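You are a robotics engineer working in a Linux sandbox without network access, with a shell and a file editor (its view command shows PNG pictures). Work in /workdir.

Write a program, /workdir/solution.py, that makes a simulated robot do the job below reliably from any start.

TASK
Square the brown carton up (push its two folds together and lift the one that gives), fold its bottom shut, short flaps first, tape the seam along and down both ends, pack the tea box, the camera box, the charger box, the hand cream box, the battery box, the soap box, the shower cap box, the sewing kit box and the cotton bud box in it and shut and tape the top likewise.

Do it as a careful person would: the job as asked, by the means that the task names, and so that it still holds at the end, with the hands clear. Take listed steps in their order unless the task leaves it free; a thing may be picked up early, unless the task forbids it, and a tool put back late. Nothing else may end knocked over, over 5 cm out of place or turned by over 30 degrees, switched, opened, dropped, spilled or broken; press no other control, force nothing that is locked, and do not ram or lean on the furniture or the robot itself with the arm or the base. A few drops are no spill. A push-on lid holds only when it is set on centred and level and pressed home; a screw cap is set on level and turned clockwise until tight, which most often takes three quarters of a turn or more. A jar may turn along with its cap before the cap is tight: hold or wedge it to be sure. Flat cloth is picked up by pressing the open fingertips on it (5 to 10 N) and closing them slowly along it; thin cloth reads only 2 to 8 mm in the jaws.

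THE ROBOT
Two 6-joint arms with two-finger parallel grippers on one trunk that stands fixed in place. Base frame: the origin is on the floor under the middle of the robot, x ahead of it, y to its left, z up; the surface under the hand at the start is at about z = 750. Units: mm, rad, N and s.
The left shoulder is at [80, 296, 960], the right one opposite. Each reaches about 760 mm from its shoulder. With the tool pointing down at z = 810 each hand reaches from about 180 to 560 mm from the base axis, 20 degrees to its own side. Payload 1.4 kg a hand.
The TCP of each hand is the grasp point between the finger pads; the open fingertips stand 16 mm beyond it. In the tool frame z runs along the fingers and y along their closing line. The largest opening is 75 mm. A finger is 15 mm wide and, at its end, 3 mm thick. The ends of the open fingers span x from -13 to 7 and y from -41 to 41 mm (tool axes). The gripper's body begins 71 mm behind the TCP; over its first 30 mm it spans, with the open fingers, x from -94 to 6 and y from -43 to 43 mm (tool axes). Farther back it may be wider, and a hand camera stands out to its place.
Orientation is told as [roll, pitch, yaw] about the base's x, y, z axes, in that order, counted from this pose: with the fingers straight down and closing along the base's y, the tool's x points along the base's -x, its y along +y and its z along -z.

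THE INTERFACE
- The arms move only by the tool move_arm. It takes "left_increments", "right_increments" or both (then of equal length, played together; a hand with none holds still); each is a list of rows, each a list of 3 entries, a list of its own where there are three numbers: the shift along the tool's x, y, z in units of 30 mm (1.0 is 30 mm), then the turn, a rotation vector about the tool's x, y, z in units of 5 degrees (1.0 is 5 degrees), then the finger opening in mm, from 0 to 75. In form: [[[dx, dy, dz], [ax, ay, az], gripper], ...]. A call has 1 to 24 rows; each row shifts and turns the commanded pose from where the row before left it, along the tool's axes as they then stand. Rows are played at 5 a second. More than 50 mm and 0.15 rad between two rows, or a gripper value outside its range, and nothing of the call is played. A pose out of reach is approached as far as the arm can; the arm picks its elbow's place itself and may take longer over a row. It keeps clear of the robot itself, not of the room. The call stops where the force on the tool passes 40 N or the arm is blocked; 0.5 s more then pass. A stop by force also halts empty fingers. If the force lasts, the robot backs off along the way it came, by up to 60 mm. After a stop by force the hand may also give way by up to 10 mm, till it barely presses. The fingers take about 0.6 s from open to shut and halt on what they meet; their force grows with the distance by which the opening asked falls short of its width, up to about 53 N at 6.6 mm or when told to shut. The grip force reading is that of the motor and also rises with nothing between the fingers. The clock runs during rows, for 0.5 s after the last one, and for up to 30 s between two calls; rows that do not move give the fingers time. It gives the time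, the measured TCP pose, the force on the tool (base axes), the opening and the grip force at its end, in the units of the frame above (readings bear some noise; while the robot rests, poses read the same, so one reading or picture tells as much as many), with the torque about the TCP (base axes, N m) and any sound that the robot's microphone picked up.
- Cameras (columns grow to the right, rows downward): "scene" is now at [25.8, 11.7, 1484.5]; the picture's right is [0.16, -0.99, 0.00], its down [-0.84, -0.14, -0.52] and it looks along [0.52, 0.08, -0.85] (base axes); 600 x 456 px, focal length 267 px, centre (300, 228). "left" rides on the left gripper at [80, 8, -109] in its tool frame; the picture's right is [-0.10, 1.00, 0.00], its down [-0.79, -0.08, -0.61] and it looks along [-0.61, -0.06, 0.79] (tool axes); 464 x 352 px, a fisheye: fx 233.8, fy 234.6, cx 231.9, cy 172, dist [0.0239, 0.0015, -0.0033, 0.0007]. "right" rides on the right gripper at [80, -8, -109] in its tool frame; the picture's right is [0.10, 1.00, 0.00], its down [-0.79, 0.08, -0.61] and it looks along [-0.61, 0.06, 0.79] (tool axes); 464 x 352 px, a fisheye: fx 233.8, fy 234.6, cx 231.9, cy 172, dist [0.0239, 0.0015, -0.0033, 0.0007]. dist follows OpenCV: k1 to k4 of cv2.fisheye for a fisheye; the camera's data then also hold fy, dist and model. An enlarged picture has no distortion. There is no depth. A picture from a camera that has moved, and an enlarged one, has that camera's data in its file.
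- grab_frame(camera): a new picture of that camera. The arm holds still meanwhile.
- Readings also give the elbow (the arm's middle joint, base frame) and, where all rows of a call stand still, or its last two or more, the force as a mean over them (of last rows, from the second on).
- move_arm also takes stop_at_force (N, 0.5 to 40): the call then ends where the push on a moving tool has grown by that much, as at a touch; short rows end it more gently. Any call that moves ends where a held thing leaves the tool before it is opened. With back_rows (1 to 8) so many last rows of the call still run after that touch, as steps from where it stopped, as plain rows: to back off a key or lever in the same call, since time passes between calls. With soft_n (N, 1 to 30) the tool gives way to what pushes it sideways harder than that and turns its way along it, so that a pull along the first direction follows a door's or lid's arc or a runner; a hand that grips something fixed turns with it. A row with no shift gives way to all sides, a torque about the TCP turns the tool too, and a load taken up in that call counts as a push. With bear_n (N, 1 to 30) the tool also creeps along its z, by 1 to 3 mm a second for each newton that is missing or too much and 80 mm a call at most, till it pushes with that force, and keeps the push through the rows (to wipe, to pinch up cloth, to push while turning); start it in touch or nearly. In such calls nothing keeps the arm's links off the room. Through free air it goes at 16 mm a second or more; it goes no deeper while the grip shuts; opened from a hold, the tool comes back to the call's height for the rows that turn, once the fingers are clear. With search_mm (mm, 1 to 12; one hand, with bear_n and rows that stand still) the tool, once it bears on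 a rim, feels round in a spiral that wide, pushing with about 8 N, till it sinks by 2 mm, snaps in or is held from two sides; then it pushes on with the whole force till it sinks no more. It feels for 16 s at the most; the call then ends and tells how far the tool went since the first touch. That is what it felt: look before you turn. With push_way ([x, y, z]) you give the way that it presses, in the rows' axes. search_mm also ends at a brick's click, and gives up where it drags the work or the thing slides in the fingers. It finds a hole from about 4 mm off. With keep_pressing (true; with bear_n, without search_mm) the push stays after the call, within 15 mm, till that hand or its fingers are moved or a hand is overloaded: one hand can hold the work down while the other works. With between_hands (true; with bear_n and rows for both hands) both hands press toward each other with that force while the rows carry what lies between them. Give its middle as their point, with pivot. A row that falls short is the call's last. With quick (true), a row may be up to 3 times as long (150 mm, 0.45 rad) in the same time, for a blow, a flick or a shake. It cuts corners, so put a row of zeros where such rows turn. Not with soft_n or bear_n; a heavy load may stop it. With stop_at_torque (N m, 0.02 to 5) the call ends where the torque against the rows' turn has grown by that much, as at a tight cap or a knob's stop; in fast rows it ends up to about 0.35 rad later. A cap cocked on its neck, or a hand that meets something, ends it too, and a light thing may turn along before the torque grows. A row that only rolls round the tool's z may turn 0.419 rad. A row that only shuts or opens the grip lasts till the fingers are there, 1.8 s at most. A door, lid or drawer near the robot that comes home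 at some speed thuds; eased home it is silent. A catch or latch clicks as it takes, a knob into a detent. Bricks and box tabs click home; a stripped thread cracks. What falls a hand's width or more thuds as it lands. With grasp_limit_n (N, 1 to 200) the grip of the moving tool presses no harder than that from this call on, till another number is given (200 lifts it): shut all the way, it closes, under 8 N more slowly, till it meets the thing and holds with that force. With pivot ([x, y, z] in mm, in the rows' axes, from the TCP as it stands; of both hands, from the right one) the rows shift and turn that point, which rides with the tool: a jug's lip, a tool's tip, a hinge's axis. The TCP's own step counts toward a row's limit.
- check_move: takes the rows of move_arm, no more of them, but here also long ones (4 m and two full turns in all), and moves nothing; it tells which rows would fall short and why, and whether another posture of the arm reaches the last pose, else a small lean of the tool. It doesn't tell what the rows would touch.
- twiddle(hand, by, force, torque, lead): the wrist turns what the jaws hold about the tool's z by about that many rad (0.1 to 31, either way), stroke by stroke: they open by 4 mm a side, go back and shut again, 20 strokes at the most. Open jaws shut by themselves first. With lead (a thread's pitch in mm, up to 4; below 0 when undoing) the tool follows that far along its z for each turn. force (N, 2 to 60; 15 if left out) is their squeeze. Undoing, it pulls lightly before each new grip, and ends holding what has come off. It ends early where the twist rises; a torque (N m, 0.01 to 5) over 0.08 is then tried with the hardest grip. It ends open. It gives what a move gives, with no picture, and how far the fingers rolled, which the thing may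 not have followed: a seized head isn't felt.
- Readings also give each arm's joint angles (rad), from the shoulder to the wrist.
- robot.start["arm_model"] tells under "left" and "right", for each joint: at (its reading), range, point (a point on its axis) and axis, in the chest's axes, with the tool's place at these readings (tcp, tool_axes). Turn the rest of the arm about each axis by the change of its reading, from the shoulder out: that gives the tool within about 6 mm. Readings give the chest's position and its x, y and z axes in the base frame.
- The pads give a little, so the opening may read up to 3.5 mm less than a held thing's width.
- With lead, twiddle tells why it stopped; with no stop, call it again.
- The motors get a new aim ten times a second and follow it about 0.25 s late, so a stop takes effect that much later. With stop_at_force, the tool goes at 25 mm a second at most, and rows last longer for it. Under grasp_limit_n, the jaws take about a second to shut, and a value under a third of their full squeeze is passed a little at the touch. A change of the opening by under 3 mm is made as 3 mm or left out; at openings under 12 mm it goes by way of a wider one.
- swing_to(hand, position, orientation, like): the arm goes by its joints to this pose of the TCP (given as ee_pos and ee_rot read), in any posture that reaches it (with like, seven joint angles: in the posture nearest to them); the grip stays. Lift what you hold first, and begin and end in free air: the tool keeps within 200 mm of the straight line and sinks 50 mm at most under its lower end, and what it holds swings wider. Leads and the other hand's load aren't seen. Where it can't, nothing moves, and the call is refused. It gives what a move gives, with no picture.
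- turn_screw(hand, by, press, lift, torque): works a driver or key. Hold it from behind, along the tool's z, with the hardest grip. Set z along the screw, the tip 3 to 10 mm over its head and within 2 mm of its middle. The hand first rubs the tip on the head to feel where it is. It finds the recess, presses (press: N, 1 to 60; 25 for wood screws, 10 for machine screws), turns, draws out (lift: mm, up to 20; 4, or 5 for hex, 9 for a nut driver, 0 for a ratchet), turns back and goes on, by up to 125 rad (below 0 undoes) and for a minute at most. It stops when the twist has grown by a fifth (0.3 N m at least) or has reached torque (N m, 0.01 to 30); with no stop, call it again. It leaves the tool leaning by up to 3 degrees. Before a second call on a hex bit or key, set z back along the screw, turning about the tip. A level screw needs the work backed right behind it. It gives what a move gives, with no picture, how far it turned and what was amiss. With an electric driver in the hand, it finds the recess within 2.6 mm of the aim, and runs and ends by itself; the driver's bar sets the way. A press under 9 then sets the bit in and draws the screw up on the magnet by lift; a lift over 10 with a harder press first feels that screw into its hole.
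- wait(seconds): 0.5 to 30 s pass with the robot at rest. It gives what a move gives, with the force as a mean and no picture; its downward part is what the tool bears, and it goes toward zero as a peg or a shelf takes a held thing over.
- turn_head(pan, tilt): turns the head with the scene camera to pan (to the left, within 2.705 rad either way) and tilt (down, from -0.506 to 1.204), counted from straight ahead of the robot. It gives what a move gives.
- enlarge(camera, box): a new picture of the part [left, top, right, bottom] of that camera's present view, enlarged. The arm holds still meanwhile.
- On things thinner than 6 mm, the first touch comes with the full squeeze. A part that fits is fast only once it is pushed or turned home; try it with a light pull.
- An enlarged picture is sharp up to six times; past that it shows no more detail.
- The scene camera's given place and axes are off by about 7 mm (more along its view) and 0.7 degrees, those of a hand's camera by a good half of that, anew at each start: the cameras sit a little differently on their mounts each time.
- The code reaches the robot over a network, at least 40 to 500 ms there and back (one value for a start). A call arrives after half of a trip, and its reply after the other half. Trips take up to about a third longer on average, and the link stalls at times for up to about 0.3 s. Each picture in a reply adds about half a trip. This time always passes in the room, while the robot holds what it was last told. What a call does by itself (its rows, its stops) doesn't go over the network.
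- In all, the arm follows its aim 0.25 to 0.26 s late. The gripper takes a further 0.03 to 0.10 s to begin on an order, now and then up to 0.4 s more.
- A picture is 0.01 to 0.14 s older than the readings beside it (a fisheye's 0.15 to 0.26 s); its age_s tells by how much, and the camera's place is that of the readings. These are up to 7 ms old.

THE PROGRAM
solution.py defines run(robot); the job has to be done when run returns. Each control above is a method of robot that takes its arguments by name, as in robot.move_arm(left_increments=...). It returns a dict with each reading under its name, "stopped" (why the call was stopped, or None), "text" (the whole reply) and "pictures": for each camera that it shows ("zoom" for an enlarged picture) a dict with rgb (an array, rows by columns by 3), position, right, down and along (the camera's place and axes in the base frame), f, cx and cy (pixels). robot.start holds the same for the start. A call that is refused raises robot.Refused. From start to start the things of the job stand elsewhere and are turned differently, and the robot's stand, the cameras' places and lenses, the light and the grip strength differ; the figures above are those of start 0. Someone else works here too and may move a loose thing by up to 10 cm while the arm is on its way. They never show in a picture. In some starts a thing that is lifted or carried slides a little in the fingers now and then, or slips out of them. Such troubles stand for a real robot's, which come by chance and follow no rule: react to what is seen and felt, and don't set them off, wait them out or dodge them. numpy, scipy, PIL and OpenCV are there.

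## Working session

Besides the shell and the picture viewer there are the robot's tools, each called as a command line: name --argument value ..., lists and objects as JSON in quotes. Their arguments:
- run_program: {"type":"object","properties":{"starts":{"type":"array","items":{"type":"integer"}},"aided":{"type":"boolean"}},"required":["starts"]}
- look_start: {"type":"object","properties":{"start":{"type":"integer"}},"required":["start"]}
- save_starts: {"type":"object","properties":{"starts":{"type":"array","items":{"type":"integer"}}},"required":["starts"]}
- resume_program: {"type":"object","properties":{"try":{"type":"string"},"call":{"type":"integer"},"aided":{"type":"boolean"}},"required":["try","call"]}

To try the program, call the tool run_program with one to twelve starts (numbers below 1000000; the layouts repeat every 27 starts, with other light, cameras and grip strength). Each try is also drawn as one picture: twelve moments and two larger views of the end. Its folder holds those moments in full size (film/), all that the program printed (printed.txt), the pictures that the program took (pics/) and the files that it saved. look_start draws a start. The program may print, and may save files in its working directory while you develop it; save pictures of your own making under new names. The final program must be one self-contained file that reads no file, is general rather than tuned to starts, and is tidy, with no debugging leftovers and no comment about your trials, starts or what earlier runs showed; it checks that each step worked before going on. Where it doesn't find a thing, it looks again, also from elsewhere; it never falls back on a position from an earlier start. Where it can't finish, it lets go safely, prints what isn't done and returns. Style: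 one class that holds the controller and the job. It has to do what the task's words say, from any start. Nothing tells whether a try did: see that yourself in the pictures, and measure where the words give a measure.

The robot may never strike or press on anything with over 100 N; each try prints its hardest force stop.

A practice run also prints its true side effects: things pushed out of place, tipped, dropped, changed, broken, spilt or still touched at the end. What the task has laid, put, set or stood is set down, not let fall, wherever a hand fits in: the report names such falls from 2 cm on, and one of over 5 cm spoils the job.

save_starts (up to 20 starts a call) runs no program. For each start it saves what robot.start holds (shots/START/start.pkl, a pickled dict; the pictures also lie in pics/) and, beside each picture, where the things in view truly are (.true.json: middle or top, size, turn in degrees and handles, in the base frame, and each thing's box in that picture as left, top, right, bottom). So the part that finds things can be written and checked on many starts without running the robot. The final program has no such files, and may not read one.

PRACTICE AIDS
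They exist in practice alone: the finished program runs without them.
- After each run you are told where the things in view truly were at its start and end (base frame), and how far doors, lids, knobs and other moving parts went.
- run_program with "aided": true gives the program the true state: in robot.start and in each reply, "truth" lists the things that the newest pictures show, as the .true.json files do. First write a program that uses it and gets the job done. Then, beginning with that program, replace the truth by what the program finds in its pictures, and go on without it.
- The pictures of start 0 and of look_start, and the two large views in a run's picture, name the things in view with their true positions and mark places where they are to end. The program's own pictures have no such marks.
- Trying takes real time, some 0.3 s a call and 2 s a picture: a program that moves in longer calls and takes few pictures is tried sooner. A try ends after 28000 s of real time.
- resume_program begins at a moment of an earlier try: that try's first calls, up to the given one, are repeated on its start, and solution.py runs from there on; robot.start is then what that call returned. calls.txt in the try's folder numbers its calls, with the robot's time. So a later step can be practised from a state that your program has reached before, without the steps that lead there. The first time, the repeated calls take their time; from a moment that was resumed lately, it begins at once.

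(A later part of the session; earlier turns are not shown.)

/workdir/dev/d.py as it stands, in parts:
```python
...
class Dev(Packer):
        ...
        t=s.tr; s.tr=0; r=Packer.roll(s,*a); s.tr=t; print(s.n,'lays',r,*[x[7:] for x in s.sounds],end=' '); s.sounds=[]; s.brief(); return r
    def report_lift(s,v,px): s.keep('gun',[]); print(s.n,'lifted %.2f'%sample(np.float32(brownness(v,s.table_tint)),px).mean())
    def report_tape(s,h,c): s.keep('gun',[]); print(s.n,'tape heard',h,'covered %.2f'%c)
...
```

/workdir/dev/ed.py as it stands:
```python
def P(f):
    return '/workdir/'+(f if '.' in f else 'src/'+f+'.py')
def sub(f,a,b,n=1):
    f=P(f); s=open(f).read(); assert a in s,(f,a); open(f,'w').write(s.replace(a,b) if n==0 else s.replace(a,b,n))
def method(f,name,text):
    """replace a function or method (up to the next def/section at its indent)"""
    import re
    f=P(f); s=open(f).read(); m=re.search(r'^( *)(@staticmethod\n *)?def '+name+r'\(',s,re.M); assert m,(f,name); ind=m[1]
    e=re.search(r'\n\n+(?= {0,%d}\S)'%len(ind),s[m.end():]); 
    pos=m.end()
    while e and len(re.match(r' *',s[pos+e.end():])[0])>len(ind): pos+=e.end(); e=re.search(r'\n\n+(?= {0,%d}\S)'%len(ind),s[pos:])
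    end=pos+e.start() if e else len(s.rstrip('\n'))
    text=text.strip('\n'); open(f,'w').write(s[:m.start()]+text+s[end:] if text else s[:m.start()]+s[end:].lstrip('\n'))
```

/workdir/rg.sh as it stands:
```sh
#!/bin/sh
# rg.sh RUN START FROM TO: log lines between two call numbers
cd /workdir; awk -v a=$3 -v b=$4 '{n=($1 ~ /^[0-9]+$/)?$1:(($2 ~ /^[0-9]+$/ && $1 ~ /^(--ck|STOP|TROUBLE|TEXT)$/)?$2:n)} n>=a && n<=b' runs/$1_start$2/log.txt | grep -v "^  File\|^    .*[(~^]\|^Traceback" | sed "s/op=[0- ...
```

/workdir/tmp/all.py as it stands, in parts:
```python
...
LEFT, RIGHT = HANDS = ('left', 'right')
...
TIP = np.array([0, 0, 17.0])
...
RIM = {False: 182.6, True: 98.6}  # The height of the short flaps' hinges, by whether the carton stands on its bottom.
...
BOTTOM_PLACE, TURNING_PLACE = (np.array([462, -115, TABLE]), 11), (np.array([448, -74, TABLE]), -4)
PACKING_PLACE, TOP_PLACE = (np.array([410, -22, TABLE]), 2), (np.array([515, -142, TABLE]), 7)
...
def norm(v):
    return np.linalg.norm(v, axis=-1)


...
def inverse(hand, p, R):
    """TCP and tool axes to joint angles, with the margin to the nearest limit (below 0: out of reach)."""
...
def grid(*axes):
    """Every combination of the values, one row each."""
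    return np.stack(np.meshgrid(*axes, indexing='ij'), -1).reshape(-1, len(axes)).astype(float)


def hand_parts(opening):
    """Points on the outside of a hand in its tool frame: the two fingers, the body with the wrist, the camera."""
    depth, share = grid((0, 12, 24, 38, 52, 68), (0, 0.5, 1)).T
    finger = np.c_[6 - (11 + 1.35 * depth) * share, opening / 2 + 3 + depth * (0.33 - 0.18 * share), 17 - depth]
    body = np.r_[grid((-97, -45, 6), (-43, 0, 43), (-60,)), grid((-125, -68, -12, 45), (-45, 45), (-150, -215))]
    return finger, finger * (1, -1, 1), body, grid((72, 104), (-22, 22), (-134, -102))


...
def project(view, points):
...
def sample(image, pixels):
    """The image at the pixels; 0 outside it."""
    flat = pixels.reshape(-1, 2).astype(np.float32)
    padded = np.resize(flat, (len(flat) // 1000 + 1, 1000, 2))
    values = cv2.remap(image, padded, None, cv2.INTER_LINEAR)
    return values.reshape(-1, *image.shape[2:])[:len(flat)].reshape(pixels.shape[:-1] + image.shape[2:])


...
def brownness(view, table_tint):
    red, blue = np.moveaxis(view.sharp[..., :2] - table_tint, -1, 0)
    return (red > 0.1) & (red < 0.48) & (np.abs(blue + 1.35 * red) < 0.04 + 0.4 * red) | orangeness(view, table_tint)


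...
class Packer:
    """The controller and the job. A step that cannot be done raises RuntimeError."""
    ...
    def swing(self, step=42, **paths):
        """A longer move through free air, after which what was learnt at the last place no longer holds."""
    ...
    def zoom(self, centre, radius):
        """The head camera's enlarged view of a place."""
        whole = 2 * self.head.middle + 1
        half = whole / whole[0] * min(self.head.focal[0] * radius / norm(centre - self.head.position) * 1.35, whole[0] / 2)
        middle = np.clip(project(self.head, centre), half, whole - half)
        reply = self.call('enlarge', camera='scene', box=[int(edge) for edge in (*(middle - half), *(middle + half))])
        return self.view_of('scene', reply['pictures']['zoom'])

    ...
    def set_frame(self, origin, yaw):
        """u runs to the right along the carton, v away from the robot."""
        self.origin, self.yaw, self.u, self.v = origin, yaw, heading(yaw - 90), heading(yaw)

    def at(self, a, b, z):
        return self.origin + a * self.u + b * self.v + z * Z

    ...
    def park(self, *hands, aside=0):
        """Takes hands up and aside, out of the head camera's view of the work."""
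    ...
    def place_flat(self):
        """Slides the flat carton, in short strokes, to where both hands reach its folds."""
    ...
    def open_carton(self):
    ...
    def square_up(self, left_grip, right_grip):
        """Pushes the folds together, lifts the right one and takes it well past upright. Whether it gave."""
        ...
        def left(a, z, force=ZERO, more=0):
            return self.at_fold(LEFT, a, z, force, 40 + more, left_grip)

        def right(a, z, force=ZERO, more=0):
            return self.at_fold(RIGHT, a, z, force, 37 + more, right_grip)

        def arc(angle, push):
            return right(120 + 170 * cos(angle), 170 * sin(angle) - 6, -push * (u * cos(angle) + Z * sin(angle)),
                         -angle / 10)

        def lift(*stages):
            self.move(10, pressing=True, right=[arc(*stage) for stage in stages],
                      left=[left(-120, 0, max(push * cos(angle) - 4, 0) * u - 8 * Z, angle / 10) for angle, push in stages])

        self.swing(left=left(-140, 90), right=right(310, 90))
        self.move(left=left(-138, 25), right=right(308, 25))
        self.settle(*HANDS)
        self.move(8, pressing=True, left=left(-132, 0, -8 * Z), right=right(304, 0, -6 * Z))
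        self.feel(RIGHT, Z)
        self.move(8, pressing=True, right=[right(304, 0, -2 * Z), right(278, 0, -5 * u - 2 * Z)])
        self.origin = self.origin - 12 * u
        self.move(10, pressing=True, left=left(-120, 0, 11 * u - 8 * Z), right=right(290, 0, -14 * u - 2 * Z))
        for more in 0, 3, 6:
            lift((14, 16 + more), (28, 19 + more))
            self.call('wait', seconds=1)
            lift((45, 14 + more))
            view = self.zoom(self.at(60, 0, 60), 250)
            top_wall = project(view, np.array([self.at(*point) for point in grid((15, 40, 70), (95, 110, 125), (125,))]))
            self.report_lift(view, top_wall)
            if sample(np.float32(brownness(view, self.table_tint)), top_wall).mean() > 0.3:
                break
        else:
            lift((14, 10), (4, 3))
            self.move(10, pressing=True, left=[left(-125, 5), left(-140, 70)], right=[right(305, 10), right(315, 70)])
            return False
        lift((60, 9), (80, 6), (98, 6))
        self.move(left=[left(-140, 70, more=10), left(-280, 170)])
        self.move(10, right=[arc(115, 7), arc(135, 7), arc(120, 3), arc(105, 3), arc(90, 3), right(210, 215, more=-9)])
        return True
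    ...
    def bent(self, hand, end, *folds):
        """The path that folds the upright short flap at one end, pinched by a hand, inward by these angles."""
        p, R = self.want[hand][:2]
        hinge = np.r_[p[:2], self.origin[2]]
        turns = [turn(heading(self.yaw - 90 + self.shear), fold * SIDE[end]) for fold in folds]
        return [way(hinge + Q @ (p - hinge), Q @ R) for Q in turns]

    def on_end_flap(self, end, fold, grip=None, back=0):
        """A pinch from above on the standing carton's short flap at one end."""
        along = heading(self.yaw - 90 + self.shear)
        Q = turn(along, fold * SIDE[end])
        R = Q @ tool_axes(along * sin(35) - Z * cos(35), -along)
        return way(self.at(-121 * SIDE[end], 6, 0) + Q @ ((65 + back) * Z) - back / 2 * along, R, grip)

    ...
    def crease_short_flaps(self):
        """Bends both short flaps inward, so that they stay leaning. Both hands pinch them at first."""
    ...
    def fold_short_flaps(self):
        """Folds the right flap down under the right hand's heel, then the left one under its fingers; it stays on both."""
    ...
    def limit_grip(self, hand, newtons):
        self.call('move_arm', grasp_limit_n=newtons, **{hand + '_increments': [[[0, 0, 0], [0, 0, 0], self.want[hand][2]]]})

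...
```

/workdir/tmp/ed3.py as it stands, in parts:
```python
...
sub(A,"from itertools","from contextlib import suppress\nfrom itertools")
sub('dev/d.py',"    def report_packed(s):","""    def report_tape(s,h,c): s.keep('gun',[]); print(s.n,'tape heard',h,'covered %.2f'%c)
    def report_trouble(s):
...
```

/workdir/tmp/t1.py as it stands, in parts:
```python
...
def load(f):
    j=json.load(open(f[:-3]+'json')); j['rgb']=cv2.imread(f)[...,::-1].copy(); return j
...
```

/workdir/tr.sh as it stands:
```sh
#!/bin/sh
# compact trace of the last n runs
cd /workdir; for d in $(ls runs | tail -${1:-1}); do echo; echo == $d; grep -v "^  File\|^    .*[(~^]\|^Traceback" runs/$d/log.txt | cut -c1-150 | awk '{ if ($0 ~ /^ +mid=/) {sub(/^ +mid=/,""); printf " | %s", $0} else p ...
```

View /workdir/tmp/a.png

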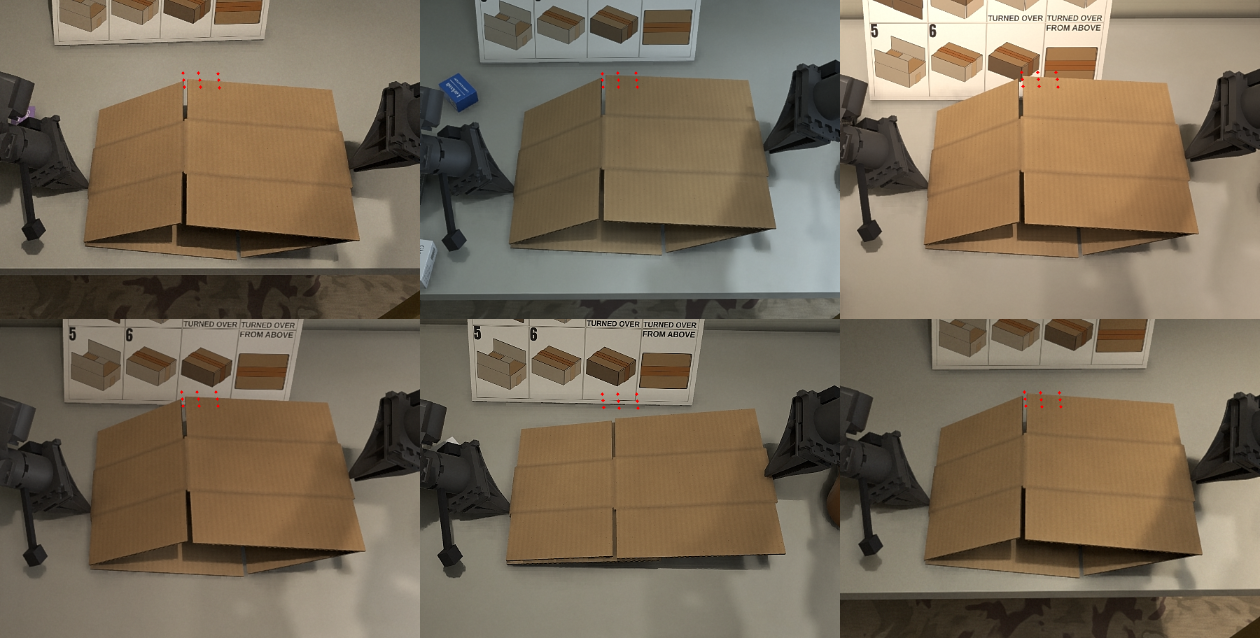

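```bash
cd /workdir && cat > tmp/p8.py <<'E'
import sys; sys.path.insert(0,'dev')
from ed import *
sub('d_job','''            view = self.zoom(self.at(60, 0, 60), 250)
            top_wall = project(view, np.array([self.at(*point) for point in grid((15, 40, 70), (95, 110, 125), (125,))]))
            self.report_lift(view, top_wall)
            if sample(np.float32(brownness(view, self.table_tint)), top_wall).mean() > 0.3:
''','''            self.report_lift(flat - span())
            if span() < flat - 12:
''')
sub('d_job','''        for more in 0, 3, 6:
''','''        flat = span()
        for more in 0, 3, 6:
''')
sub('d_job','''        self.swing(left=left(-140, 90), right=right(310, 90))
''','''        def span():
            return norm(np.subtract(*[p + R @ TIP for p, R in map(self.pose, HANDS)]))

        self.swing(left=left(-140, 90), right=right(310, 90))
''')
s=open('dev/d.py').read(); i=s.index('    def report_lift'); j=s.index('\n',i)
open('dev/d.py','w').write(s[:i]+"    def report_lift(s,d): print(s.n,'lifted %.1f'%d)"+s[j:])
E
python3 tmp/p8.py; cat src/*.py > tmp/all.py; cp dev/e2.py dev/e3.py; cat > dev/e2.py <<'E'
def run(robot):
    s=Dev(robot,'auto'); s.quiet=1
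    if robot.start['t']>200:
        for h in HANDS: s.limit_grip(h,200)
        s.place_flat(); print(s.square_up(0,0)); s.park()
    s.open_carton()
E
```

```text
(no output)
```

resume_program --try "135_start1014" --call 128

```text
start 1014: the program ran to its end; ended at 347 s after 57 calls; force stops 0; side effects: none; picture: runs/142_start1014/film.png
truly, at the start (base frame, mm): brown carton middle [420.0, -10.0, 752.0], turned -90.0 degrees; tea box middle [327.0, 301.0, 773.0], turned -72.0 degrees; brown carton inside top [375.0, -10.0, 838.0], turned -90.0 degrees; camera box middle [403.0, 324.0, 772.0], turned -98.0 degrees; charger box middle [562.0, 194.0, 767.0], turned 129.0 degrees; hand cream box middle [585.0, 312.0, 768.0], turned -150.0 degrees; battery box middle [656.0, 132.0, 764.0], turned 98.0 degrees; soap box middle [320.0, 180.0, 762.0], turned -93.0 degrees; shower cap box middle [397.0, 166.0, 762.0], turned 23.0 degrees; sewing kit box middle [488.0, 339.0, 760.0], turned -134.0 degrees; cotton bud box middle [652.0, -198.0, 761.0], turned -147.0 degrees; brown carton back bottom flap middle [326.0, -180.0, 762.0], turned to 0.0 degrees (shut 90.0, open 0.0); brown carton front bottom flap middle [326.0, -10.0, 752.0], turned to 0.0 degrees (shut 90.0, open 0.0); brown carton left bottom flap middle [330.0, 25.0, 759.0], turned to 0.0 degrees (shut 90.0, open 0.0); brown carton back wall middle [420.0, -180.0, 762.0], turned to 178.0 degrees (shut 90.0, open 0.0); brown carton left wall middle [420.0, 25.0, 759.0], turned to 2.0 degrees (shut 90.0, open 0.0)
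truly, at the end (base frame, mm): brown carton middle [501.0, -83.0, 752.0], turned -90.0 degrees; tea box middle [327.0, 301.0, 773.0], turned -72.0 degrees; camera box middle [403.0, 324.0, 772.0], turned -98.0 degrees; charger box middle [562.0, 194.0, 767.0], turned 129.0 degrees; hand cream box middle [585.0, 312.0, 768.0], turned -150.0 degrees; battery box middle [457.0, 447.0, 764.0], turned 95.0 degrees; soap box middle [365.0, 462.0, 762.0], turned 28.0 degrees; shower cap box middle [539.0, 481.0, 762.0], turned 21.0 degrees; sewing kit box middle [488.0, 339.0, 760.0], turned -134.0 degrees; cotton bud box middle [569.0, 401.0, 761.0], turned 176.0 degrees; brown carton back bottom flap middle [407.0, -137.0, 917.0], turned to 0.0 degrees (shut 90.0, open 0.0); brown carton right bottom flap middle [412.0, -232.0, 833.0], turned to -0.0 degrees (shut 90.0, open 0.0); brown carton right wall middle [502.0, -232.0, 834.0], turned to 71.4 degrees (shut 90.0, open 0.0); brown carton back wall middle [501.0, -137.0, 917.0], turned to 108.6 degrees (shut 90.0, open 0.0); blue tape gun middle [454.0, -534.0, 779.0], turned 31.0 degrees; brown carton right top flap middle [591.0, -231.0, 833.0], turned to -0.0 degrees (shut 90.0, open 0.0)
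truly, parts that move: brown carton back bottom flap turns from 90 (shut) to 0 (open) degrees: 0 at the start, 0 to 0 on the way, 0 at the end; brown carton front bottom flap turns from 90 (shut) to 0 (open) degrees: 0 at the start, 0 to 0 on the way, 0 at the end; brown carton left bottom flap turns from 90 (shut) to 0 (open) degrees: 0 at the start, 0 to 0 on the way, 0 at the end; brown carton back wall turns from 90 (shut) to 0 (open) degrees: 178 at the start, 57.7 to 178 on the way, 108.6 at the end; brown carton left wall turns from 90 (shut) to 0 (open) degrees: 2 at the start, 2 to 93.9 on the way, 71.5 at the end; brown carton back top flap turns from 90 (shut) to 0 (open) degrees: 0 at the start, 0 to 0 on the way, 0 at the end; brown carton left top flap turns from 90 (shut) to 0 (open) degrees: 0.2 at the start, 0.2 to 0.2 on the way, 0.2 at the end; brown carton front top flap turns from 90 (shut) to 0 (open) degrees: 0 at the start, 0 to 0 on the way, 0 at the end
```

```bash
cd /workdir && ./tr.sh
```

```text
== 142_start1014

131 carton 418 -98 0 2 L q=0.83 
137 carton 476 -147 -3 2 L q=0.84 
142 carton 494 -158 -1 2 L q=0.85 
151 lifted 1.0
154 lifted 2.0
157 lifted 3.3
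False
163 carton 487 -129 1 2 L q=0.84 
168 carton 501 -151 -2 2 L q=0.83 
179 lifted 20.3
185 carton 501 -114 -1 70 L q=0.85 
```

look_start --start 4

```text
t: 0.0
left_ee_pos: [301.2, 392.0, 970.4]
left_ee_rot: [0.011, 0.014, 0.003]
left_wrist_force: [0.8, 0.1, -0.7]
left_wrist_torque: [0.03, 0.01, 0.01]
left_opening: 75.1
left_gripper_force: 0.2
left_joint angles: [-0.305, 0.115, 0.0, 1.744, 1.293, 1.585, -0.302]
left_elbow: [108.1, 314.8, 1221.9]
right_ee_pos: [299.5, -256.1, 1026.6]
right_ee_rot: [0.009, -0.002, 0.0]
right_wrist_force: [-0.4, -0.6, 0.0]
right_wrist_torque: [0.02, 0.0, 0.01]
right_opening: 75.1
right_gripper_force: 0.1
right_joint angles: [0.148, 0.066, 0.0, 1.571, 1.501, 1.562, 0.148]
right_elbow: [96.9, -294.2, 1223.0]
chest position: [0.2, -0.0, 960.0]
chest axes: [[1.0, 0.0, 0.0], [0.0, 1.0, 0.0], [0.0, 0.0, 1.0]]
head pan, tilt: [-0.101, 1.075]
pictures: runs/143_start4/pics/000_scene.png, runs/143_start4/pics/000_right.png, runs/143_start4/pics/000_left.png
```

View /workdir/runs/143_start4/pics/000_scene.png

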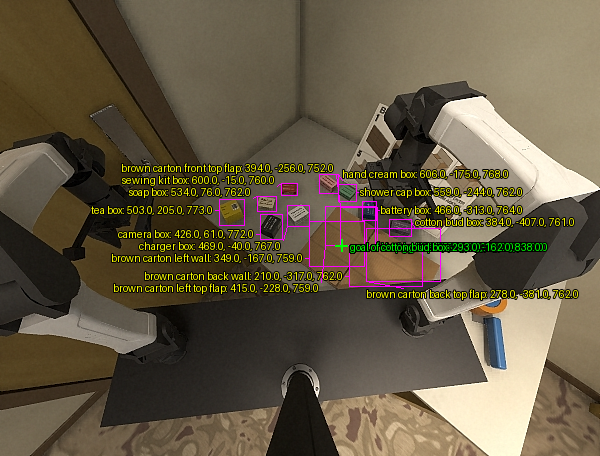

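```bash
cd /workdir && sed -i 's/span() < flat - 12/span() < flat - 10/' src/d_job.py && sed -n 111,156p src/a_vision.py && ls shots | tr '\n' ' ' && python3 - <<'E'
import json,glob
for st in 4,31:
    T={}
    for f in glob.glob(f'shots/{st}/pics/*.true.json'):
        d=json.load(open(f)); d=d if isinstance(d,list) else d.get('things',d)
        for t in d: T[t['name']]=t
    print(st,[(n,[round(x) for x in t['centre'][:2]],t.get('yaw')) for n,t in T.items() if 'centre' in t and 'flap' not in n and 'wall' not in n])
E
```

```text
def find_table(view):
    """The free part of the table's top by its front edge and its left end, and its tint."""
    def edge_score(poses, reach):
        edge = (grid((0,), range(-495, 400, 10), (TABLE,)) + poses[:, None, :1] * X) @ turn(Z, -poses[:, 1])
        step, seen = steps(view, edge.reshape(len(poses), -1, 10, 3), reach)
        return (contrast(step) * seen).sum(1)

    tint = np.median(sample(view.sharp, project(view, grid(range(480, 700, 10), range(50, 330, 10), (TABLE,)))), 0)
    unlike = norm(view.sharp[..., :2] - tint[:2])
    like = (np.float32(unlike < 0.08) * (view.sharp[..., 2] > tint[2] - 0.45) - 0.5) * view.clear
    poses = grid(range(100, 420, 4), range(-52, 53, 2))
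    across = grid((-30, -18, -6, 6, 18, 30), range(-450, 451, 30), (TABLE,))
    pixels = project(view, (across + poses[:, None, :1] * X) @ turn(Z, -poses[:, 1]))
    distance, yaw = climb(edge_score, poses[(sample(like, pixels) @ np.sign(across[:, 0])).argmax()], (4, 1))[0]
    strip = grid(distance + vec(12, 24, 36), range(350, 850, 4), (TABLE,)).reshape(3, -1, 3)
    on_table = sample(unlike, project(view, strip @ turn(Z, -yaw))).min(0) < 0.13
    end = strip[0, np.cumsum(on_table - 0.85).argmax(), 1]
    return Block(turn(Z, yaw) @ vec(distance + 256, end - 600, TABLE), yaw, vec(252, 600, 100)), tint[:2]


def find_box(view, name, half, table, table_tint, taken):
    """Searches the table, but for the blocks taken, for a box with these half sizes. Gives the best match and its score."""
    xs, ys = np.arange(200, 850, 4), np.arange(-520, 600, 4)
    points = grid(xs, ys, (TABLE + 2 * half[2],)).reshape(len(xs), len(ys), 3)
    pixels = project(view, points)
    tints = sample(view.sharp, pixels)
    around = np.dstack([np.broadcast_to(table_tint, (len(xs), len(ys), 2)), cv2.medianBlur(np.uint8(tints[..., 2] * 40), 35) / 40])
    like = np.exp(-tint_miss(view, name, tints, around) ** 2 / 2) * sample(view.clear, pixels)
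    blobs = (cv2.blur(like, (9, 9)) - cv2.blur(like, (29, 29))) * (gap(table, points) < -38)
    for block in taken:
        blobs *= gap(block, points * (1, 1, 0) + (TABLE + 9) * Z) > 0
    best = None, 0
    for _ in range(4):
        peak = np.unravel_index(blobs.argmax(), blobs.shape)
        if blobs[peak] < 0.1:
            break
        blobs[norm(points - points[peak]) < 45] = 0
        tries = grid(*[np.arange(-18, 19, 6)] * 2, (-half[2],), np.arange(0, 180, 12)) + np.r_[points[peak], 0]
        scores = box_score(view, half, tries[:, :3], turn(Z, tries[:, 3]), 3)
        for quarter in (tries[:, 3] < 90, tries[:, 3] >= 90):
            start = tries[quarter][scores[quarter].argmax()]
            box, score = fit_box(view, Block(start[:3], start[3], half), (3, 3, 0, 7))
            score *= likeness(view, name, box, table_tint) * (gap(table, box.centre) < -32)
            best = max(best, (box, score), key=lambda match: match[1])
    return best

0 1 10 11 12 13 2 27 28 29 3 30 31 32 33 34 4 5 6 7 8 9 4 [('brown carton', [325, -192], -133.0), ('tea box', [503, 205], 114.0), ('camera box', [426, 61], 149.0), ('charger box', [469, -40], -59.0), ('hand cream box', [606, -175], -141.0), ('battery box', [466, -313], -17.0), ('soap box', [534, 76], -106.0), ('shower cap box', [559, -244], -135.0), ('sewing kit box', [600, -15], -98.0), ('cotton bud box', [384, -407], 65.0)]
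31 [('brown carton', [325, -192], -133.0), ('tea box', [503, 205], 114.0), ('camera box', [426, 61], 149.0), ('charger box', [469, -40], -59.0), ('hand cream box', [606, -175], -141.0), ('battery box', [466, -313], -17.0), ('soap box', [534, 76], -106.0), ('shower cap box', [559, -244], -135.0), ('sewing kit box', [600, -15], -98.0), ('cotton bud box', [384, -407], 65.0)]
```

```bash
cd /workdir && cat > stages.sh <<'E'
#!/bin/sh
# calls per stage
cd /workdir; for d in runs/$1_*; do printf "%s " $(echo $d | sed 's/.*start//'); awk '/^--ck/{printf "%s:%d ", substr($3,1,4) (($3 ~ /2$/)?"2":""), $2-n; n=$2} /thud/{t++} END{print "thud", t+0}' $d/log.txt; done
E
chmod +x stages.sh; ./stages.sh 135; ./rg.sh 135 1014 700 745 130; grep -h thud runs/135_*/log.txt | cut -c1-100
```

```text
1014 stoc:27 gun:15 clea:86 lyin:96 stan:12 crea:18 shor:7 long:26 tape:52 upri:27 spla:5 pack:259 move:14 crea2:16 shor2:18 long2:26 gun22:32 tape2:52 thud 2
1016 stoc:27 gun:18 clea:97 lyin:24 stan:14 crea:16 shor:6 long:26 tape:50 upri:30 spla:5 pack:219 move:16 crea2:17 shor2:6 long2:26 tape2:50 thud 0
1017 stoc:27 gun:18 clea:202 lyin:25 stan:10 crea:16 shor:7 long:26 tape:60 upri:27 spla:5 pack:272 move:13 crea2:17 shor2:6 long2:26 tape2:48 thud 0
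1018 stoc:27 gun:18 clea:127 lyin:30 stan:12 crea:16 shor:6 long:27 tape:48 upri:36 spla:5 pack:218 move:16 crea2:17 shor2:18 long2:27 tape2:47 thud 0
1019 stoc:27 gun:15 clea:123 lyin:24 stan:10 crea:18 shor:7 long:26 tape:50 upri:28 spla:5 pack:237 move:15 crea2:15 shor2:6 long2:26 tape2:51 thud 0
1021 stoc:27 gun:15 clea:144 lyin:25 stan:10 crea:16 shor:6 long:26 tape:51 upri:27 spla:5 pack:225 move:13 crea2:19 shor2:6 long2:27 tape2:50 thud 0
1023 stoc:27 gun:15 clea:49 lyin:24 stan:10 crea:18 shor:7 long:26 tape:49 upri:28 spla:5 pack:230 move:14 crea2:17 shor2:6 long2:27 tape2:49 thud 0
1028 stoc:27 gun:18 clea:218 lyin:26 stan:12 crea:16 shor:6 long:26 tape:54 upri:27 spla:5 pack:281 move:16 crea2:17 shor2:12 long2:29 tape2:49 thud 0
1031 stoc:27 gun:28 clea:198 lyin:23 stan:10 crea:17 shor:6 long:26 tape:46 upri:27 spla:5 pack:275 move:17 crea2:16 shor2:9 long2:28 tape2:51 thud 0
1032 stoc:27 gun:15 clea:151 lyin:24 stan:10 crea:16 shor:6 long:26 tape:49 upri:28 spla:5 pack:228 move:15 crea2:18 shor2:6 long2:26 tape2:49 thud 0
704 carton 481 -163 33 90 90 90 86 90 S q=0.95 
--ck 704 long2 t 1421.4
707 gun [423 -611] 25 m=0.70
710 gun [425 -617] 24 m=0.81
STOP 716 stopped in row 5 (right hand): the held thing left the tool
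723 gun [424 -633] 30 m=0.83
725 gun [427 -634] 30 m=0.81
735 gun [417 -602] 29 m=0.79
--ck 736 gun2 t 1479.7
739 gun [422 -594] 30 m=0.55
166 carton 502 19 -22 174 L q=0.71  thud
198 carton 506 11 -24 174 L q=0.64  thud
```

```bash
cd /workdir && for s in 1014 1018 1028 1031 1021; do awk '/^--ck.*creased2/{p=1; print prev} p{print} /^--ck.*long2/{p=0} {prev=$0}' runs/135_start$s/log.txt | cut -c1-90; echo; done; ./rg.sh 135 1017 325 362 120
```

```text
660 carton 513 -139 9 90 9 5 0 -1 S q=0.86 
--ck 660 creased2 t 1318.4
666 carton 517 -142 11 90 88 88 5 -4 S q=0.79 
672 carton 527 -143 14 90 88 88 -3 -2 S q=0.93 
678 carton 528 -143 14 90 89 88 -3 -2 S q=0.92 
--ck 678 short2 t 1361.1
686 carton 520 -146 15 90 85 86 -3 75 S q=0.90 
692 carton 520 -146 15 90 90 90 -1 90 S q=0.97 
699 carton 481 -163 33 90 90 90 33 90 S q=0.94 
704 carton 481 -163 33 90 90 90 86 90 S q=0.95 
--ck 704 long2 t 1421.4

603 carton 512 -139 11 90 8 8 5 -2 S q=0.88 
--ck 603 creased2 t 1016.2
609 carton 524 -139 14 90 41 -54 -1 -2 S q=0.91 
615 carton 534 -170 17 90 10 -54 -5 -2 S q=0.82 
621 carton 551 -182 21 90 90 88 -5 1 S q=0.88 
--ck 621 short2 t 1054.5
630 carton 547 -187 22 90 92 87 -3 76 S q=0.89 
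636 carton 547 -187 22 90 92 88 -5 89 S q=0.86 
643 carton 526 -197 33 90 90 90 46 90 S q=0.95 
648 carton 527 -197 33 90 90 90 90 93 S q=0.94 
--ck 648 long2 t 1109.5

749 carton 516 -139 7 90 12 5 2 -5 S q=0.89 
--ck 749 creased2 t 1265.9
755 carton 526 -140 12 90 46 -30 2 -6 S q=0.88 
761 carton 536 -164 15 90 90 88 3 -6 S q=0.89 
--ck 761 short2 t 1292.2
770 carton 539 -171 14 90 87 87 2 77 S q=0.95 
776 carton 540 -171 13 90 90 90 2 90 S q=0.96 
785 carton 500 -188 30 90 90 90 36 90 S q=0.87 
790 carton 500 -188 30 90 90 90 85 88 S q=0.95 
--ck 790 long2 t 1349.7

721 carton 515 -146 10 90 9 9 0 0 S q=0.91 
--ck 721 creased2 t 1203.9
730 carton 522 -164 15 90 92 88 0 0 S q=0.93 
--ck 730 short2 t 1219.9
738 carton 522 -163 15 90 87 85 -2 79 S q=0.86 
744 carton 522 -163 15 90 90 90 -2 92 S q=0.93 
753 carton 487 -179 32 90 90 90 41 90 S q=0.95 
758 carton 487 -179 31 90 90 90 87 86 S q=0.95 
--ck 758 long2 t 1275.5

609 carton 512 -132 7 90 16 8 4 -1 S q=0.87 
--ck 609 creased2 t 1056.5
615 carton 520 -139 11 90 88 88 -2 -5 S q=0.91 
--ck 615 short2 t 1072.1
624 carton 517 -141 13 90 88 87 -4 77 S q=0.91 
630 carton 517 -142 12 90 90 90 -4 91 S q=0.89 
637 carton 465 -160 33 90 90 90 35 90 S q=0.89 
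642 carton 463 -160 34 90 90 90 87 90 S q=0.91 
--ck 642 long2 t 1127.0

326 carton 448 -149 31 90 90 90 39 90 S q=0.92 
331 carton 449 -149 32 89 90 90 84 88 S q=0.93 
--ck 331 long t 590.0
334 gun [345 -657] 20 m=0.41
STOP 340 stopped in row 5 (right hand): the held thing left the tool
344 gun [348 -664] 22 m=0.39
354 roller [1.5 4.6 17.7] m=0.95 seen [160.9 17 30.3]
360 lays rip l tip=[-73 -9 8] err=[2 -8 1] r tip=[134 2 -5] err=[0 2 1] 
362 roller [2.1 1.7 17 ] m=1.00 seen [101.7 -2.6 19 ]
```

```bash
cd /workdir && grep "^--ck" runs/135_start1018/log.txt | tail -7 | tr '\n' ' '; cat src/*.py > tmp/all.py; cat > tmp/g2.py <<'E'
import sys; sys.path.insert(0,'/workdir/dev')
from off import *
s=Packer.__new__(Packer); s.shear=90
for place,up in (TOP_PLACE,True),(BOTTOM_PLACE,False):
    s.set_frame(place[0]+RIM[up]*Z,place[1]); A=np.c_[s.u,s.v,Z]
    for end in RIGHT,LEFT:
        s.want={RIGHT:s.on_end_flap(end,0)}
        for f in 0,52,60,68,76:
            p,R=s.bent(RIGHT,end,f)[0][:2]; q,m=inverse(RIGHT,p,R)
            pts=(p+np.concatenate(hand_parts(3))@R.T-s.origin)@A; low=pts[pts[:,2]<90]
            print(up,end,f,'margin %.2f'%m,np.degrees(q).round(),'below flap tops: a',low[:,0].min().round(),low[:,0].max().round(),'b',low[:,1].min().round(),low[:,1].max().round(),'z',pts[:,2].min().round())
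E
python3 tmp/g2.py; sed -n '/^def hand_parts/,/^def gap/p' src/a_head.py
```

```text
--ck 352 splayed t 613.2 --ck 570 packed t 950.6 --ck 586 moved t 983.6 --ck 603 creased2 t 1016.2 --ck 621 short2 t 1054.5 --ck 648 long2 t 1109.5 --ck 695 taped2 t 1202.2 True right 0 margin 1.07 [ 4. 25. 93. 27. 88. -2.] below flap tops: a 99.0 143.0 b -138.0 26.0 z 48.0
True right 52 margin 0.60 [ 28.  38.  93.  18. 144. -13.] below flap tops: a -60.0 86.0 b -156.0 56.0 z 26.0
True right 60 margin 0.47 [ 30.  42.  92.  14. 151. -17.] below flap tops: a -116.0 82.0 b -156.0 56.0 z 18.0
True right 68 margin 0.34 [ 32.  47.  93.   7. 158. -23.] below flap tops: a -186.0 79.0 b -156.0 56.0 z 2.0
True right 76 margin 0.23 [ 33.  51.  94.  -6. 165. -34.] below flap tops: a -193.0 76.0 b -156.0 56.0 z -15.0
True left 0 margin 0.66 [ 35.  38.  72.  38. 106.  24.] below flap tops: a -143.0 -99.0 b -138.0 26.0 z 48.0
True left 52 margin 0.91 [ 13.  32. 109. -12.  54.  41.] below flap tops: a -86.0 60.0 b -156.0 56.0 z 26.0
True left 60 margin 0.80 [ 11.  35. 112. -23.  48.  48.] below flap tops: a -82.0 116.0 b -156.0 56.0 z 18.0
True left 68 margin 0.70 [  9.  40. 114. -37.  42.  56.] below flap tops: a -79.0 186.0 b -156.0 56.0 z 2.0
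True left 76 margin 0.62 [  7.  47. 115. -53.  38.  67.] below flap tops: a -76.0 193.0 b -156.0 56.0 z -15.0
False right 0 margin 0.80 [ 9. 14. 89. 42. 89. -2.] below flap tops: a 99.0 143.0 b -138.0 26.0 z 48.0
False right 52 margin 0.57 [ 34.  25.  93.  34. 145.  -9.] below flap tops: a -60.0 86.0 b -156.0 56.0 z 26.0
False right 60 margin 0.44 [ 37.  28.  94.  30. 153. -12.] below flap tops: a -116.0 82.0 b -156.0 56.0 z 18.0
False right 68 margin 0.32 [ 38.  32.  96.  25. 160. -16.] below flap tops: a -186.0 79.0 b -156.0 56.0 z 2.0
False right 76 margin 0.20 [ 39.  35.  99.  13. 166. -25.] below flap tops: a -193.0 76.0 b -156.0 56.0 z -15.0
False left 0 margin 0.54 [ 42.  30.  67.  53. 107.  26.] below flap tops: a -143.0 -99.0 b -138.0 26.0 z 48.0
False left 52 margin 0.93 [ 18.  15. 112.   1.  55.  42.] below flap tops: a -86.0 60.0 b -156.0 56.0 z 26.0
False left 60 margin 0.81 [ 16.  17. 117. -11.  49.  48.] below flap tops: a -82.0 116.0 b -156.0 56.0 z 18.0
False left 68 margin 0.71 [ 13.  21. 121. -25.  43.  57.] below flap tops: a -79.0 186.0 b -156.0 56.0 z 2.0
False left 76 margin 0.63 [ 12.  26. 125. -43.  38.  67.] below flap tops: a -76.0 193.0 b -156.0 56.0 z -15.0
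def hand_parts(opening):
    """Points on the outside of a hand in its tool frame: the two fingers, the body with the wrist, the camera."""
    depth, share = grid((0, 12, 24, 38, 52, 68), (0, 0.5, 1)).T
    finger = np.c_[6 - (11 + 1.35 * depth) * share, opening / 2 + 3 + depth * (0.33 - 0.18 * share), 17 - depth]
    body = np.r_[grid((-97, -45, 6), (-43, 0, 43), (-60,)), grid((-125, -68, -12, 45), (-45, 45), (-150, -215))]
    return finger, finger * (1, -1, 1), body, grid((72, 104), (-22, 22), (-134, -102))


def gap(block, points):
```

```bash
cd /workdir && cat > dev/e2.py <<'E'
def split(s):
    mv=s.move
    def move(*a,**k):
        n=max(len(k[h]) if isinstance(k.get(h),list) else 1 for h in HANDS)
        for i in range(n): mv(*a,**{h:(v[min(i,len(v)-1)] if isinstance(v,list) else v) for h,v in k.items()})
    s.move=move
def run(robot):
    s=Dev(robot,'auto'); s.quiet=1; s.pic(); split(s); s.tr=2; s.rc=1
    if s.stage in('moved','stand'): s.crease_short_flaps()
    s.fold_short_flaps()
E
```

```text
(no output)
```

resume_program --try "135_start1018" --call 586 --aided true

```text
start 1018: the program ran to its end; ended at 1077 s after 173 calls; force stops 0; side effects: post carton left top is still touched; post carton right top is still touched; picture: runs/144_start1018/film.png
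truly, at the start (base frame, mm): tea box middle [424.0, 325.0, 773.0], turned 48.0 degrees; brown carton inside top [382.0, -64.0, 838.0], turned -102.0 degrees; camera box middle [494.0, 185.0, 772.0], turned 45.0 degrees; charger box middle [689.0, 220.0, 767.0], turned 2.0 degrees; hand cream box middle [286.0, 196.0, 768.0], turned -35.0 degrees; battery box middle [604.0, -171.0, 764.0], turned -89.0 degrees; soap box middle [407.0, 166.0, 762.0], turned -72.0 degrees; shower cap box middle [610.0, 88.0, 762.0], turned -48.0 degrees; sewing kit box middle [330.0, 377.0, 760.0], turned -116.0 degrees; cotton bud box middle [625.0, -44.0, 761.0], turned 80.0 degrees; brown carton left bottom flap middle [345.0, -20.0, 759.0], turned to 0.0 degrees (shut 90.0, open 0.0); brown carton back bottom flap middle [299.0, -220.0, 762.0], turned to 0.0 degrees (shut 90.0, open 0.0); brown carton front bottom flap middle [334.0, -54.0, 752.0], turned to 0.0 degrees (shut 90.0, open 0.0); brown carton left wall middle [433.0, -39.0, 759.0], turned to 2.0 degrees (shut 90.0, open 0.0); brown carton back wall middle [391.0, -240.0, 762.0], turned to 178.0 degrees (shut 90.0, open 0.0); brown carton left top flap middle [521.0, -58.0, 759.0], turned to 0.0 degrees (shut 90.0, open 0.0)
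truly, at the end (base frame, mm): brown carton middle [615.0, -118.0, 802.0], turned -78.0 degrees; tea box middle [547.0, -79.0, 780.0], turned -76.0 degrees; brown carton inside top [530.0, -137.0, 758.0], turned -78.0 degrees; camera box middle [569.0, -160.0, 779.0], turned -76.0 degrees; charger box middle [500.0, -175.0, 773.0], turned -74.0 degrees; hand cream box middle [480.0, -102.0, 775.0], turned -75.0 degrees; battery box middle [546.0, -85.0, 817.0], turned 103.0 degrees; soap box middle [484.0, -106.0, 805.0], turned -76.0 degrees; shower cap box middle [571.0, -163.0, 814.0], turned -74.0 degrees; sewing kit box middle [503.0, -179.0, 801.0], turned 106.0 degrees; cotton bud box middle [502.0, -182.0, 822.0], turned -76.0 degrees; brown carton left top flap middle [516.0, -62.0, 853.0], turned to 84.8 degrees (shut 90.0, open 0.0); brown carton back top flap middle [443.0, -162.0, 896.0], turned to -4.9 degrees (shut 90.0, open 0.0); brown carton front top flap middle [616.0, -118.0, 896.0], turned to -0.9 degrees (shut 90.0, open 0.0); brown carton right top flap middle [546.0, -218.0, 842.0], turned to 99.6 degrees (shut 90.0, open 0.0); brown carton back wall middle [447.0, -161.0, 802.0], turned to 92.2 degrees (shut 90.0, open 0.0)
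truly, parts that move: brown carton left bottom flap turns from 90 (shut) to 0 (open) degrees: 0 at the start, -2.5 to 91.5 on the way, 89.7 at the end; brown carton back bottom flap turns from 90 (shut) to 0 (open) degrees: 0 at the start, -1.5 to 90.3 on the way, 90 at the end; brown carton front bottom flap turns from 90 (shut) to 0 (open) degrees: 0 at the start, -1.5 to 90.1 on the way, 90 at the end; brown carton left wall turns from 90 (shut) to 0 (open) degrees: 2 at the start, 2 to 119.4 on the way, 87.8 at the end; brown carton back wall turns from 90 (shut) to 0 (open) degrees: 178 at the start, 60.6 to 178 on the way, 92.2 at the end; brown carton left top flap turns from 90 (shut) to 0 (open) degrees: 0 at the start, -39.7 to 84.8 on the way, 84.8 at the end; brown carton back top flap turns from 90 (shut) to 0 (open) degrees: 0 at the start, -7.4 to 3.5 on the way, -4.9 at the end; brown carton front top flap turns from 90 (shut) to 0 (open) degrees: 0 at the start, -1.3 to 0.5 on the way, -0.9 at the end
```

```bash
cd /workdir && ./tr.sh | cut -c1-150 | head -64
```

```text
== 144_start1018

588 move L -121,23,50 e-3,-1,-1 F4,3,1 o40 | 514,-136,804 y7 phi271 r0 sh88
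591 move L -119,-19,103 e0,-3,-6 F0,0,-1 o40 | 515,-136,803 y7 sh88 Bt-5
594 move L -122,-13,161 e-4,4,-15 F-4,-2,-3 o40 | 515,-136,803 y7 sh88 Bt-5
597 move L -507,-120,177 e-5,5,0 F0,4,4 o40 | 515,-136,803 y7 phi270 r1 sh88 Bt-5 rb90
600 move R 109,19,50 e-2,-1,0 F1,-4,0 o3 | 515,-136,803 y7 phi271 r-0 sh88 Bt-5 rb90 rt14
603 move R 95,19,46 e-3,-1,2 F2,-3,2 o3 | 516,-137,803 y7 phi271 r-0 sh88 Bt-5 rb90 rt28
606 move R 78,21,33 e-6,2,2 F3,-5,0 o3 | 524,-135,802 y8 sh88 Bt-5 rb90 rt50
609 move R 100,22,48 e-2,2,2 F0,4,-1 o3 | 522,-137,802 y7 sh88 Bt-5 rb90 rt24
612 move R 101,22,49 e-2,2,2 F-1,3,-1 o40 | 522,-137,802 y7 sh88 Bt-5 rb90 rt11
615 move R 74,-21,108 e-1,2,6 F-1,5,1 o40 | 522,-136,802 y7 sh88 Bt-5 rt10
618 move R 76,-24,179 e0,0,2 F-1,2,-1 o40 | 522,-136,802 y7 sh88 Bt-5 rt10
621 move R 170,-222,178 e-1,-2,2 F-1,3,3 o40 | 522,-136,802 y7 sh88 Bt-5 rb90 rt10
624 carton 514 -137 8 90 3 9 -4 -1 S q=0.90 err=[-9. -0.] 1.4 sh-2 Bt-5 rb90 rt10
625 move R -116,-14,148 e-1,1,3 F5,-7,-4 o60 | 522,-136,802 y7 sh88 Bt-5
628 move R -115,-15,103 e0,0,-8 F-3,5,2 o60 | 522,-136,802 y7 sh88 Bt-5
631 move R -115,-14,113 e0,0,2 F0,1,0 o60 | 522,-136,802 y7 sh88 Bt-5
634 move R -116,15,55 e2,0,4 F0,-2,0 o60 | 522,-136,802 y7 sh88 Bt-5 lb90
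637 move R -117,16,56 e1,1,5 F-1,-1,2 o2 | 524,-137,802 y8 sh88 Bt-5 lb90 lt4
640 move R -121,17,56 e0,1,5 F5,-8,-4 o2 | 524,-137,802 y8 sh88 Bt-5 lb90
643 move R -106,17,53 e2,1,4 F-4,8,2 o2 | 524,-137,802 y8 sh88 Bt-5 lb90 lt15
646 move R -92,15,47 e4,-1,3 F0,4,1 o2 | 523,-137,802 y8 sh88 Bt-5 lb90 lt30
649 move R -73,18,35 e8,2,4 F-1,4,4 o3 | 524,-139,803 y6 sh88 Bt-5 lb90 lt50
652 move R -97,14,50 e2,-1,4 F1,-6,0 o2 | 521,-136,802 y8 sh88 Bt-5 lb90 lt24
655 move R -98,14,50 e1,-2,4 F1,-2,0 o40 | 521,-136,802 y8 sh88 Bt-5 lb90 lt12
658 move R -71,-27,108 e2,0,6 F0,7,1 o40 | 521,-136,802 y8 sh88 Bt-5 lt10
661 move R -71,-29,173 e2,-1,-4 F1,-1,-3 o40 | 521,-136,802 y8 sh88 Bt-5 lt10 rt10
664 move R 173,-228,174 e1,-2,-2 F-1,3,1 o40 | 521,-136,802 y8 sh88 Bt-5 rb90 rt10
667 carton 513 -139 10 90 10 11 -4 -2 S q=0.87 err=[-9. -2.] 2.1 sh-2 Bt-5 rb90 rt10
668 move R 12,-3,150 e2,3,0 F-2,-7,-2 o0 | 521,-136,802 y8 sh88 Bt-5 lt10 rt10
671 move R 12,-5,101 e2,1,1 F1,1,3 o0 | 521,-136,802 y8 sh88 Bt-5 lt10 rt10
674 move R -14,-3,62 e-4,3,7 F0,3,6 o0 | 521,-136,802 y8 sh88 Bt-5 lt10 rt41
677 move R -34,-3,25 e-1,3,5 F0,0,8 o0 | 521,-136,802 y8 sh88 Bt-5 lt10 rt73
680 move R -34,-5,3 e2,1,5 F-2,-6,12 o0 | 521,-136,802 y8 sh88 Bt-5 lt10 rt100
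683 move R -36,-4,39 e-1,2,-1 F1,-3,-1 o0 | 521,-136,802 y8 sh88 Bt-5 lt10 rt62
686 move R -37,-5,122 e-2,1,-3 F-1,-2,-2 o0 | 521,-136,802 y8 sh88 Bt-5 lt10 rt52
689 move R -137,-5,125 e-4,1,0 F0,8,1 o0 | 521,-136,802 y8 sh88 Bt-5 lt10
692 move R -127,-6,79 e1,0,-2 F0,0,1 o0 | 521,-136,802 y8 sh88 Bt-5 lb90 lt10
695 move R -95,-7,66 e3,-1,-4 F-1,-1,4 o0 | 521,-136,802 y8 sh88 Bt-5 lt29
698 move R -77,-7,54 e1,-1,2 F-1,3,6 o0 | 521,-136,802 y8 sh88 Bt-5 lt45
701 move R -67,-8,40 e-2,-2,11 F0,-1,9 o0 | 521,-136,802 y8 sh88 Bt-5 lt54
704 move R -68,-8,41 e-8,-2,28 F0,-3,12 o0 | 521,-136,802 y8 sh88 Bt-5 lt53
707 move R -73,-5,44 e-14,1,46 F-1,-6,14 o0 | 530,-135,802 y12 sh88 Bt-5 lt50 rt73
710 carton 523 -139 14 90 44 -54 -1 -2 S q=0.91 err=[-8. -3.] 2.0 sh-2 Bt-5 lt50 rt73
711 move R -60,-5,72 e0,1,12 F-2,-6,-1 o0 | 531,-139,802 y12 sh88 Bt-5 lt17 rt52
714 move R -60,-7,128 e0,-1,3 F-1,-1,-2 o0 | 531,-139,802 y12 sh88 Bt-5 lt17 rt52
717 move R 12,-7,126 e2,-1,1 F-3,-5,-1 o0 | 531,-139,802 y12 sh88 Bt-5 lt17 rt52
720 move R 13,-5,101 e3,1,1 F0,0,2 o0 | 531,-139,802 y12 sh88 Bt-5 lt17 rt52
723 move R -6,-7,43 e4,-1,-12 F2,4,3 o0 | 531,-139,802 y12 sh88 Bt-5 lt17 rt55
726 move R -22,-6,10 e11,0,-10 F3,3,4 o0 | 531,-139,802 y12 sh88 Bt-5 lt17 rt88
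729 move R -22,-7,0 e14,-1,2 F0,-10,13 o0 | 531,-139,802 y12 sh88 Bt-5 lt17 rt100
732 move R -29,-5,32 e6,1,-8 F0,-3,-1 o0 | 531,-139,802 y12 sh88 Bt-5 lt17 rt65
735 move R -34,-6,120 e1,0,-5 F-1,-3,-3 o0 | 531,-139,802 y12 sh88 Bt-5 lt17 rt55
738 move R -110,-5,122 e-1,1,-3 F1,4,1 o0 | 531,-139,802 y12 sh88 Bt-5 lt17 rt55
741 move R -102,-5,77 e2,1,0 F0,1,1 o0 | 531,-139,802 y12 sh88 Bt-5 lt17
744 move R -84,-5,67 e4,1,-3 F1,1,6 o0 | 531,-139,802 y12 sh88 Bt-5 lt30 rt55
747 move R -66,-6,53 e3,0,1 F0,-3,6 o0 | 531,-139,802 y12 sh88 Bt-5 lt45 rt55
750 move R -52,-6,33 e3,0,4 F1,2,7 o0 | 531,-139,802 y12 sh88 Bt-5 lt61 rt59
753 move R -45,-7,16 e5,-1,4 F1,0,6 o0 | 531,-139,802 y12 sh88 Bt-5 lt73 rt68
756 move R -41,-9,-3 e8,-3,-1 F-1,-8,9 o0 | 531,-139,802 y12 sh88 Bt-5 lt85 rt100
759 carton 523 -143 14 90 90 88 1 -1 S q=0.90 err=[-8. -3.] 2.0 sh-2 Bt-5 lt85 rt100
```

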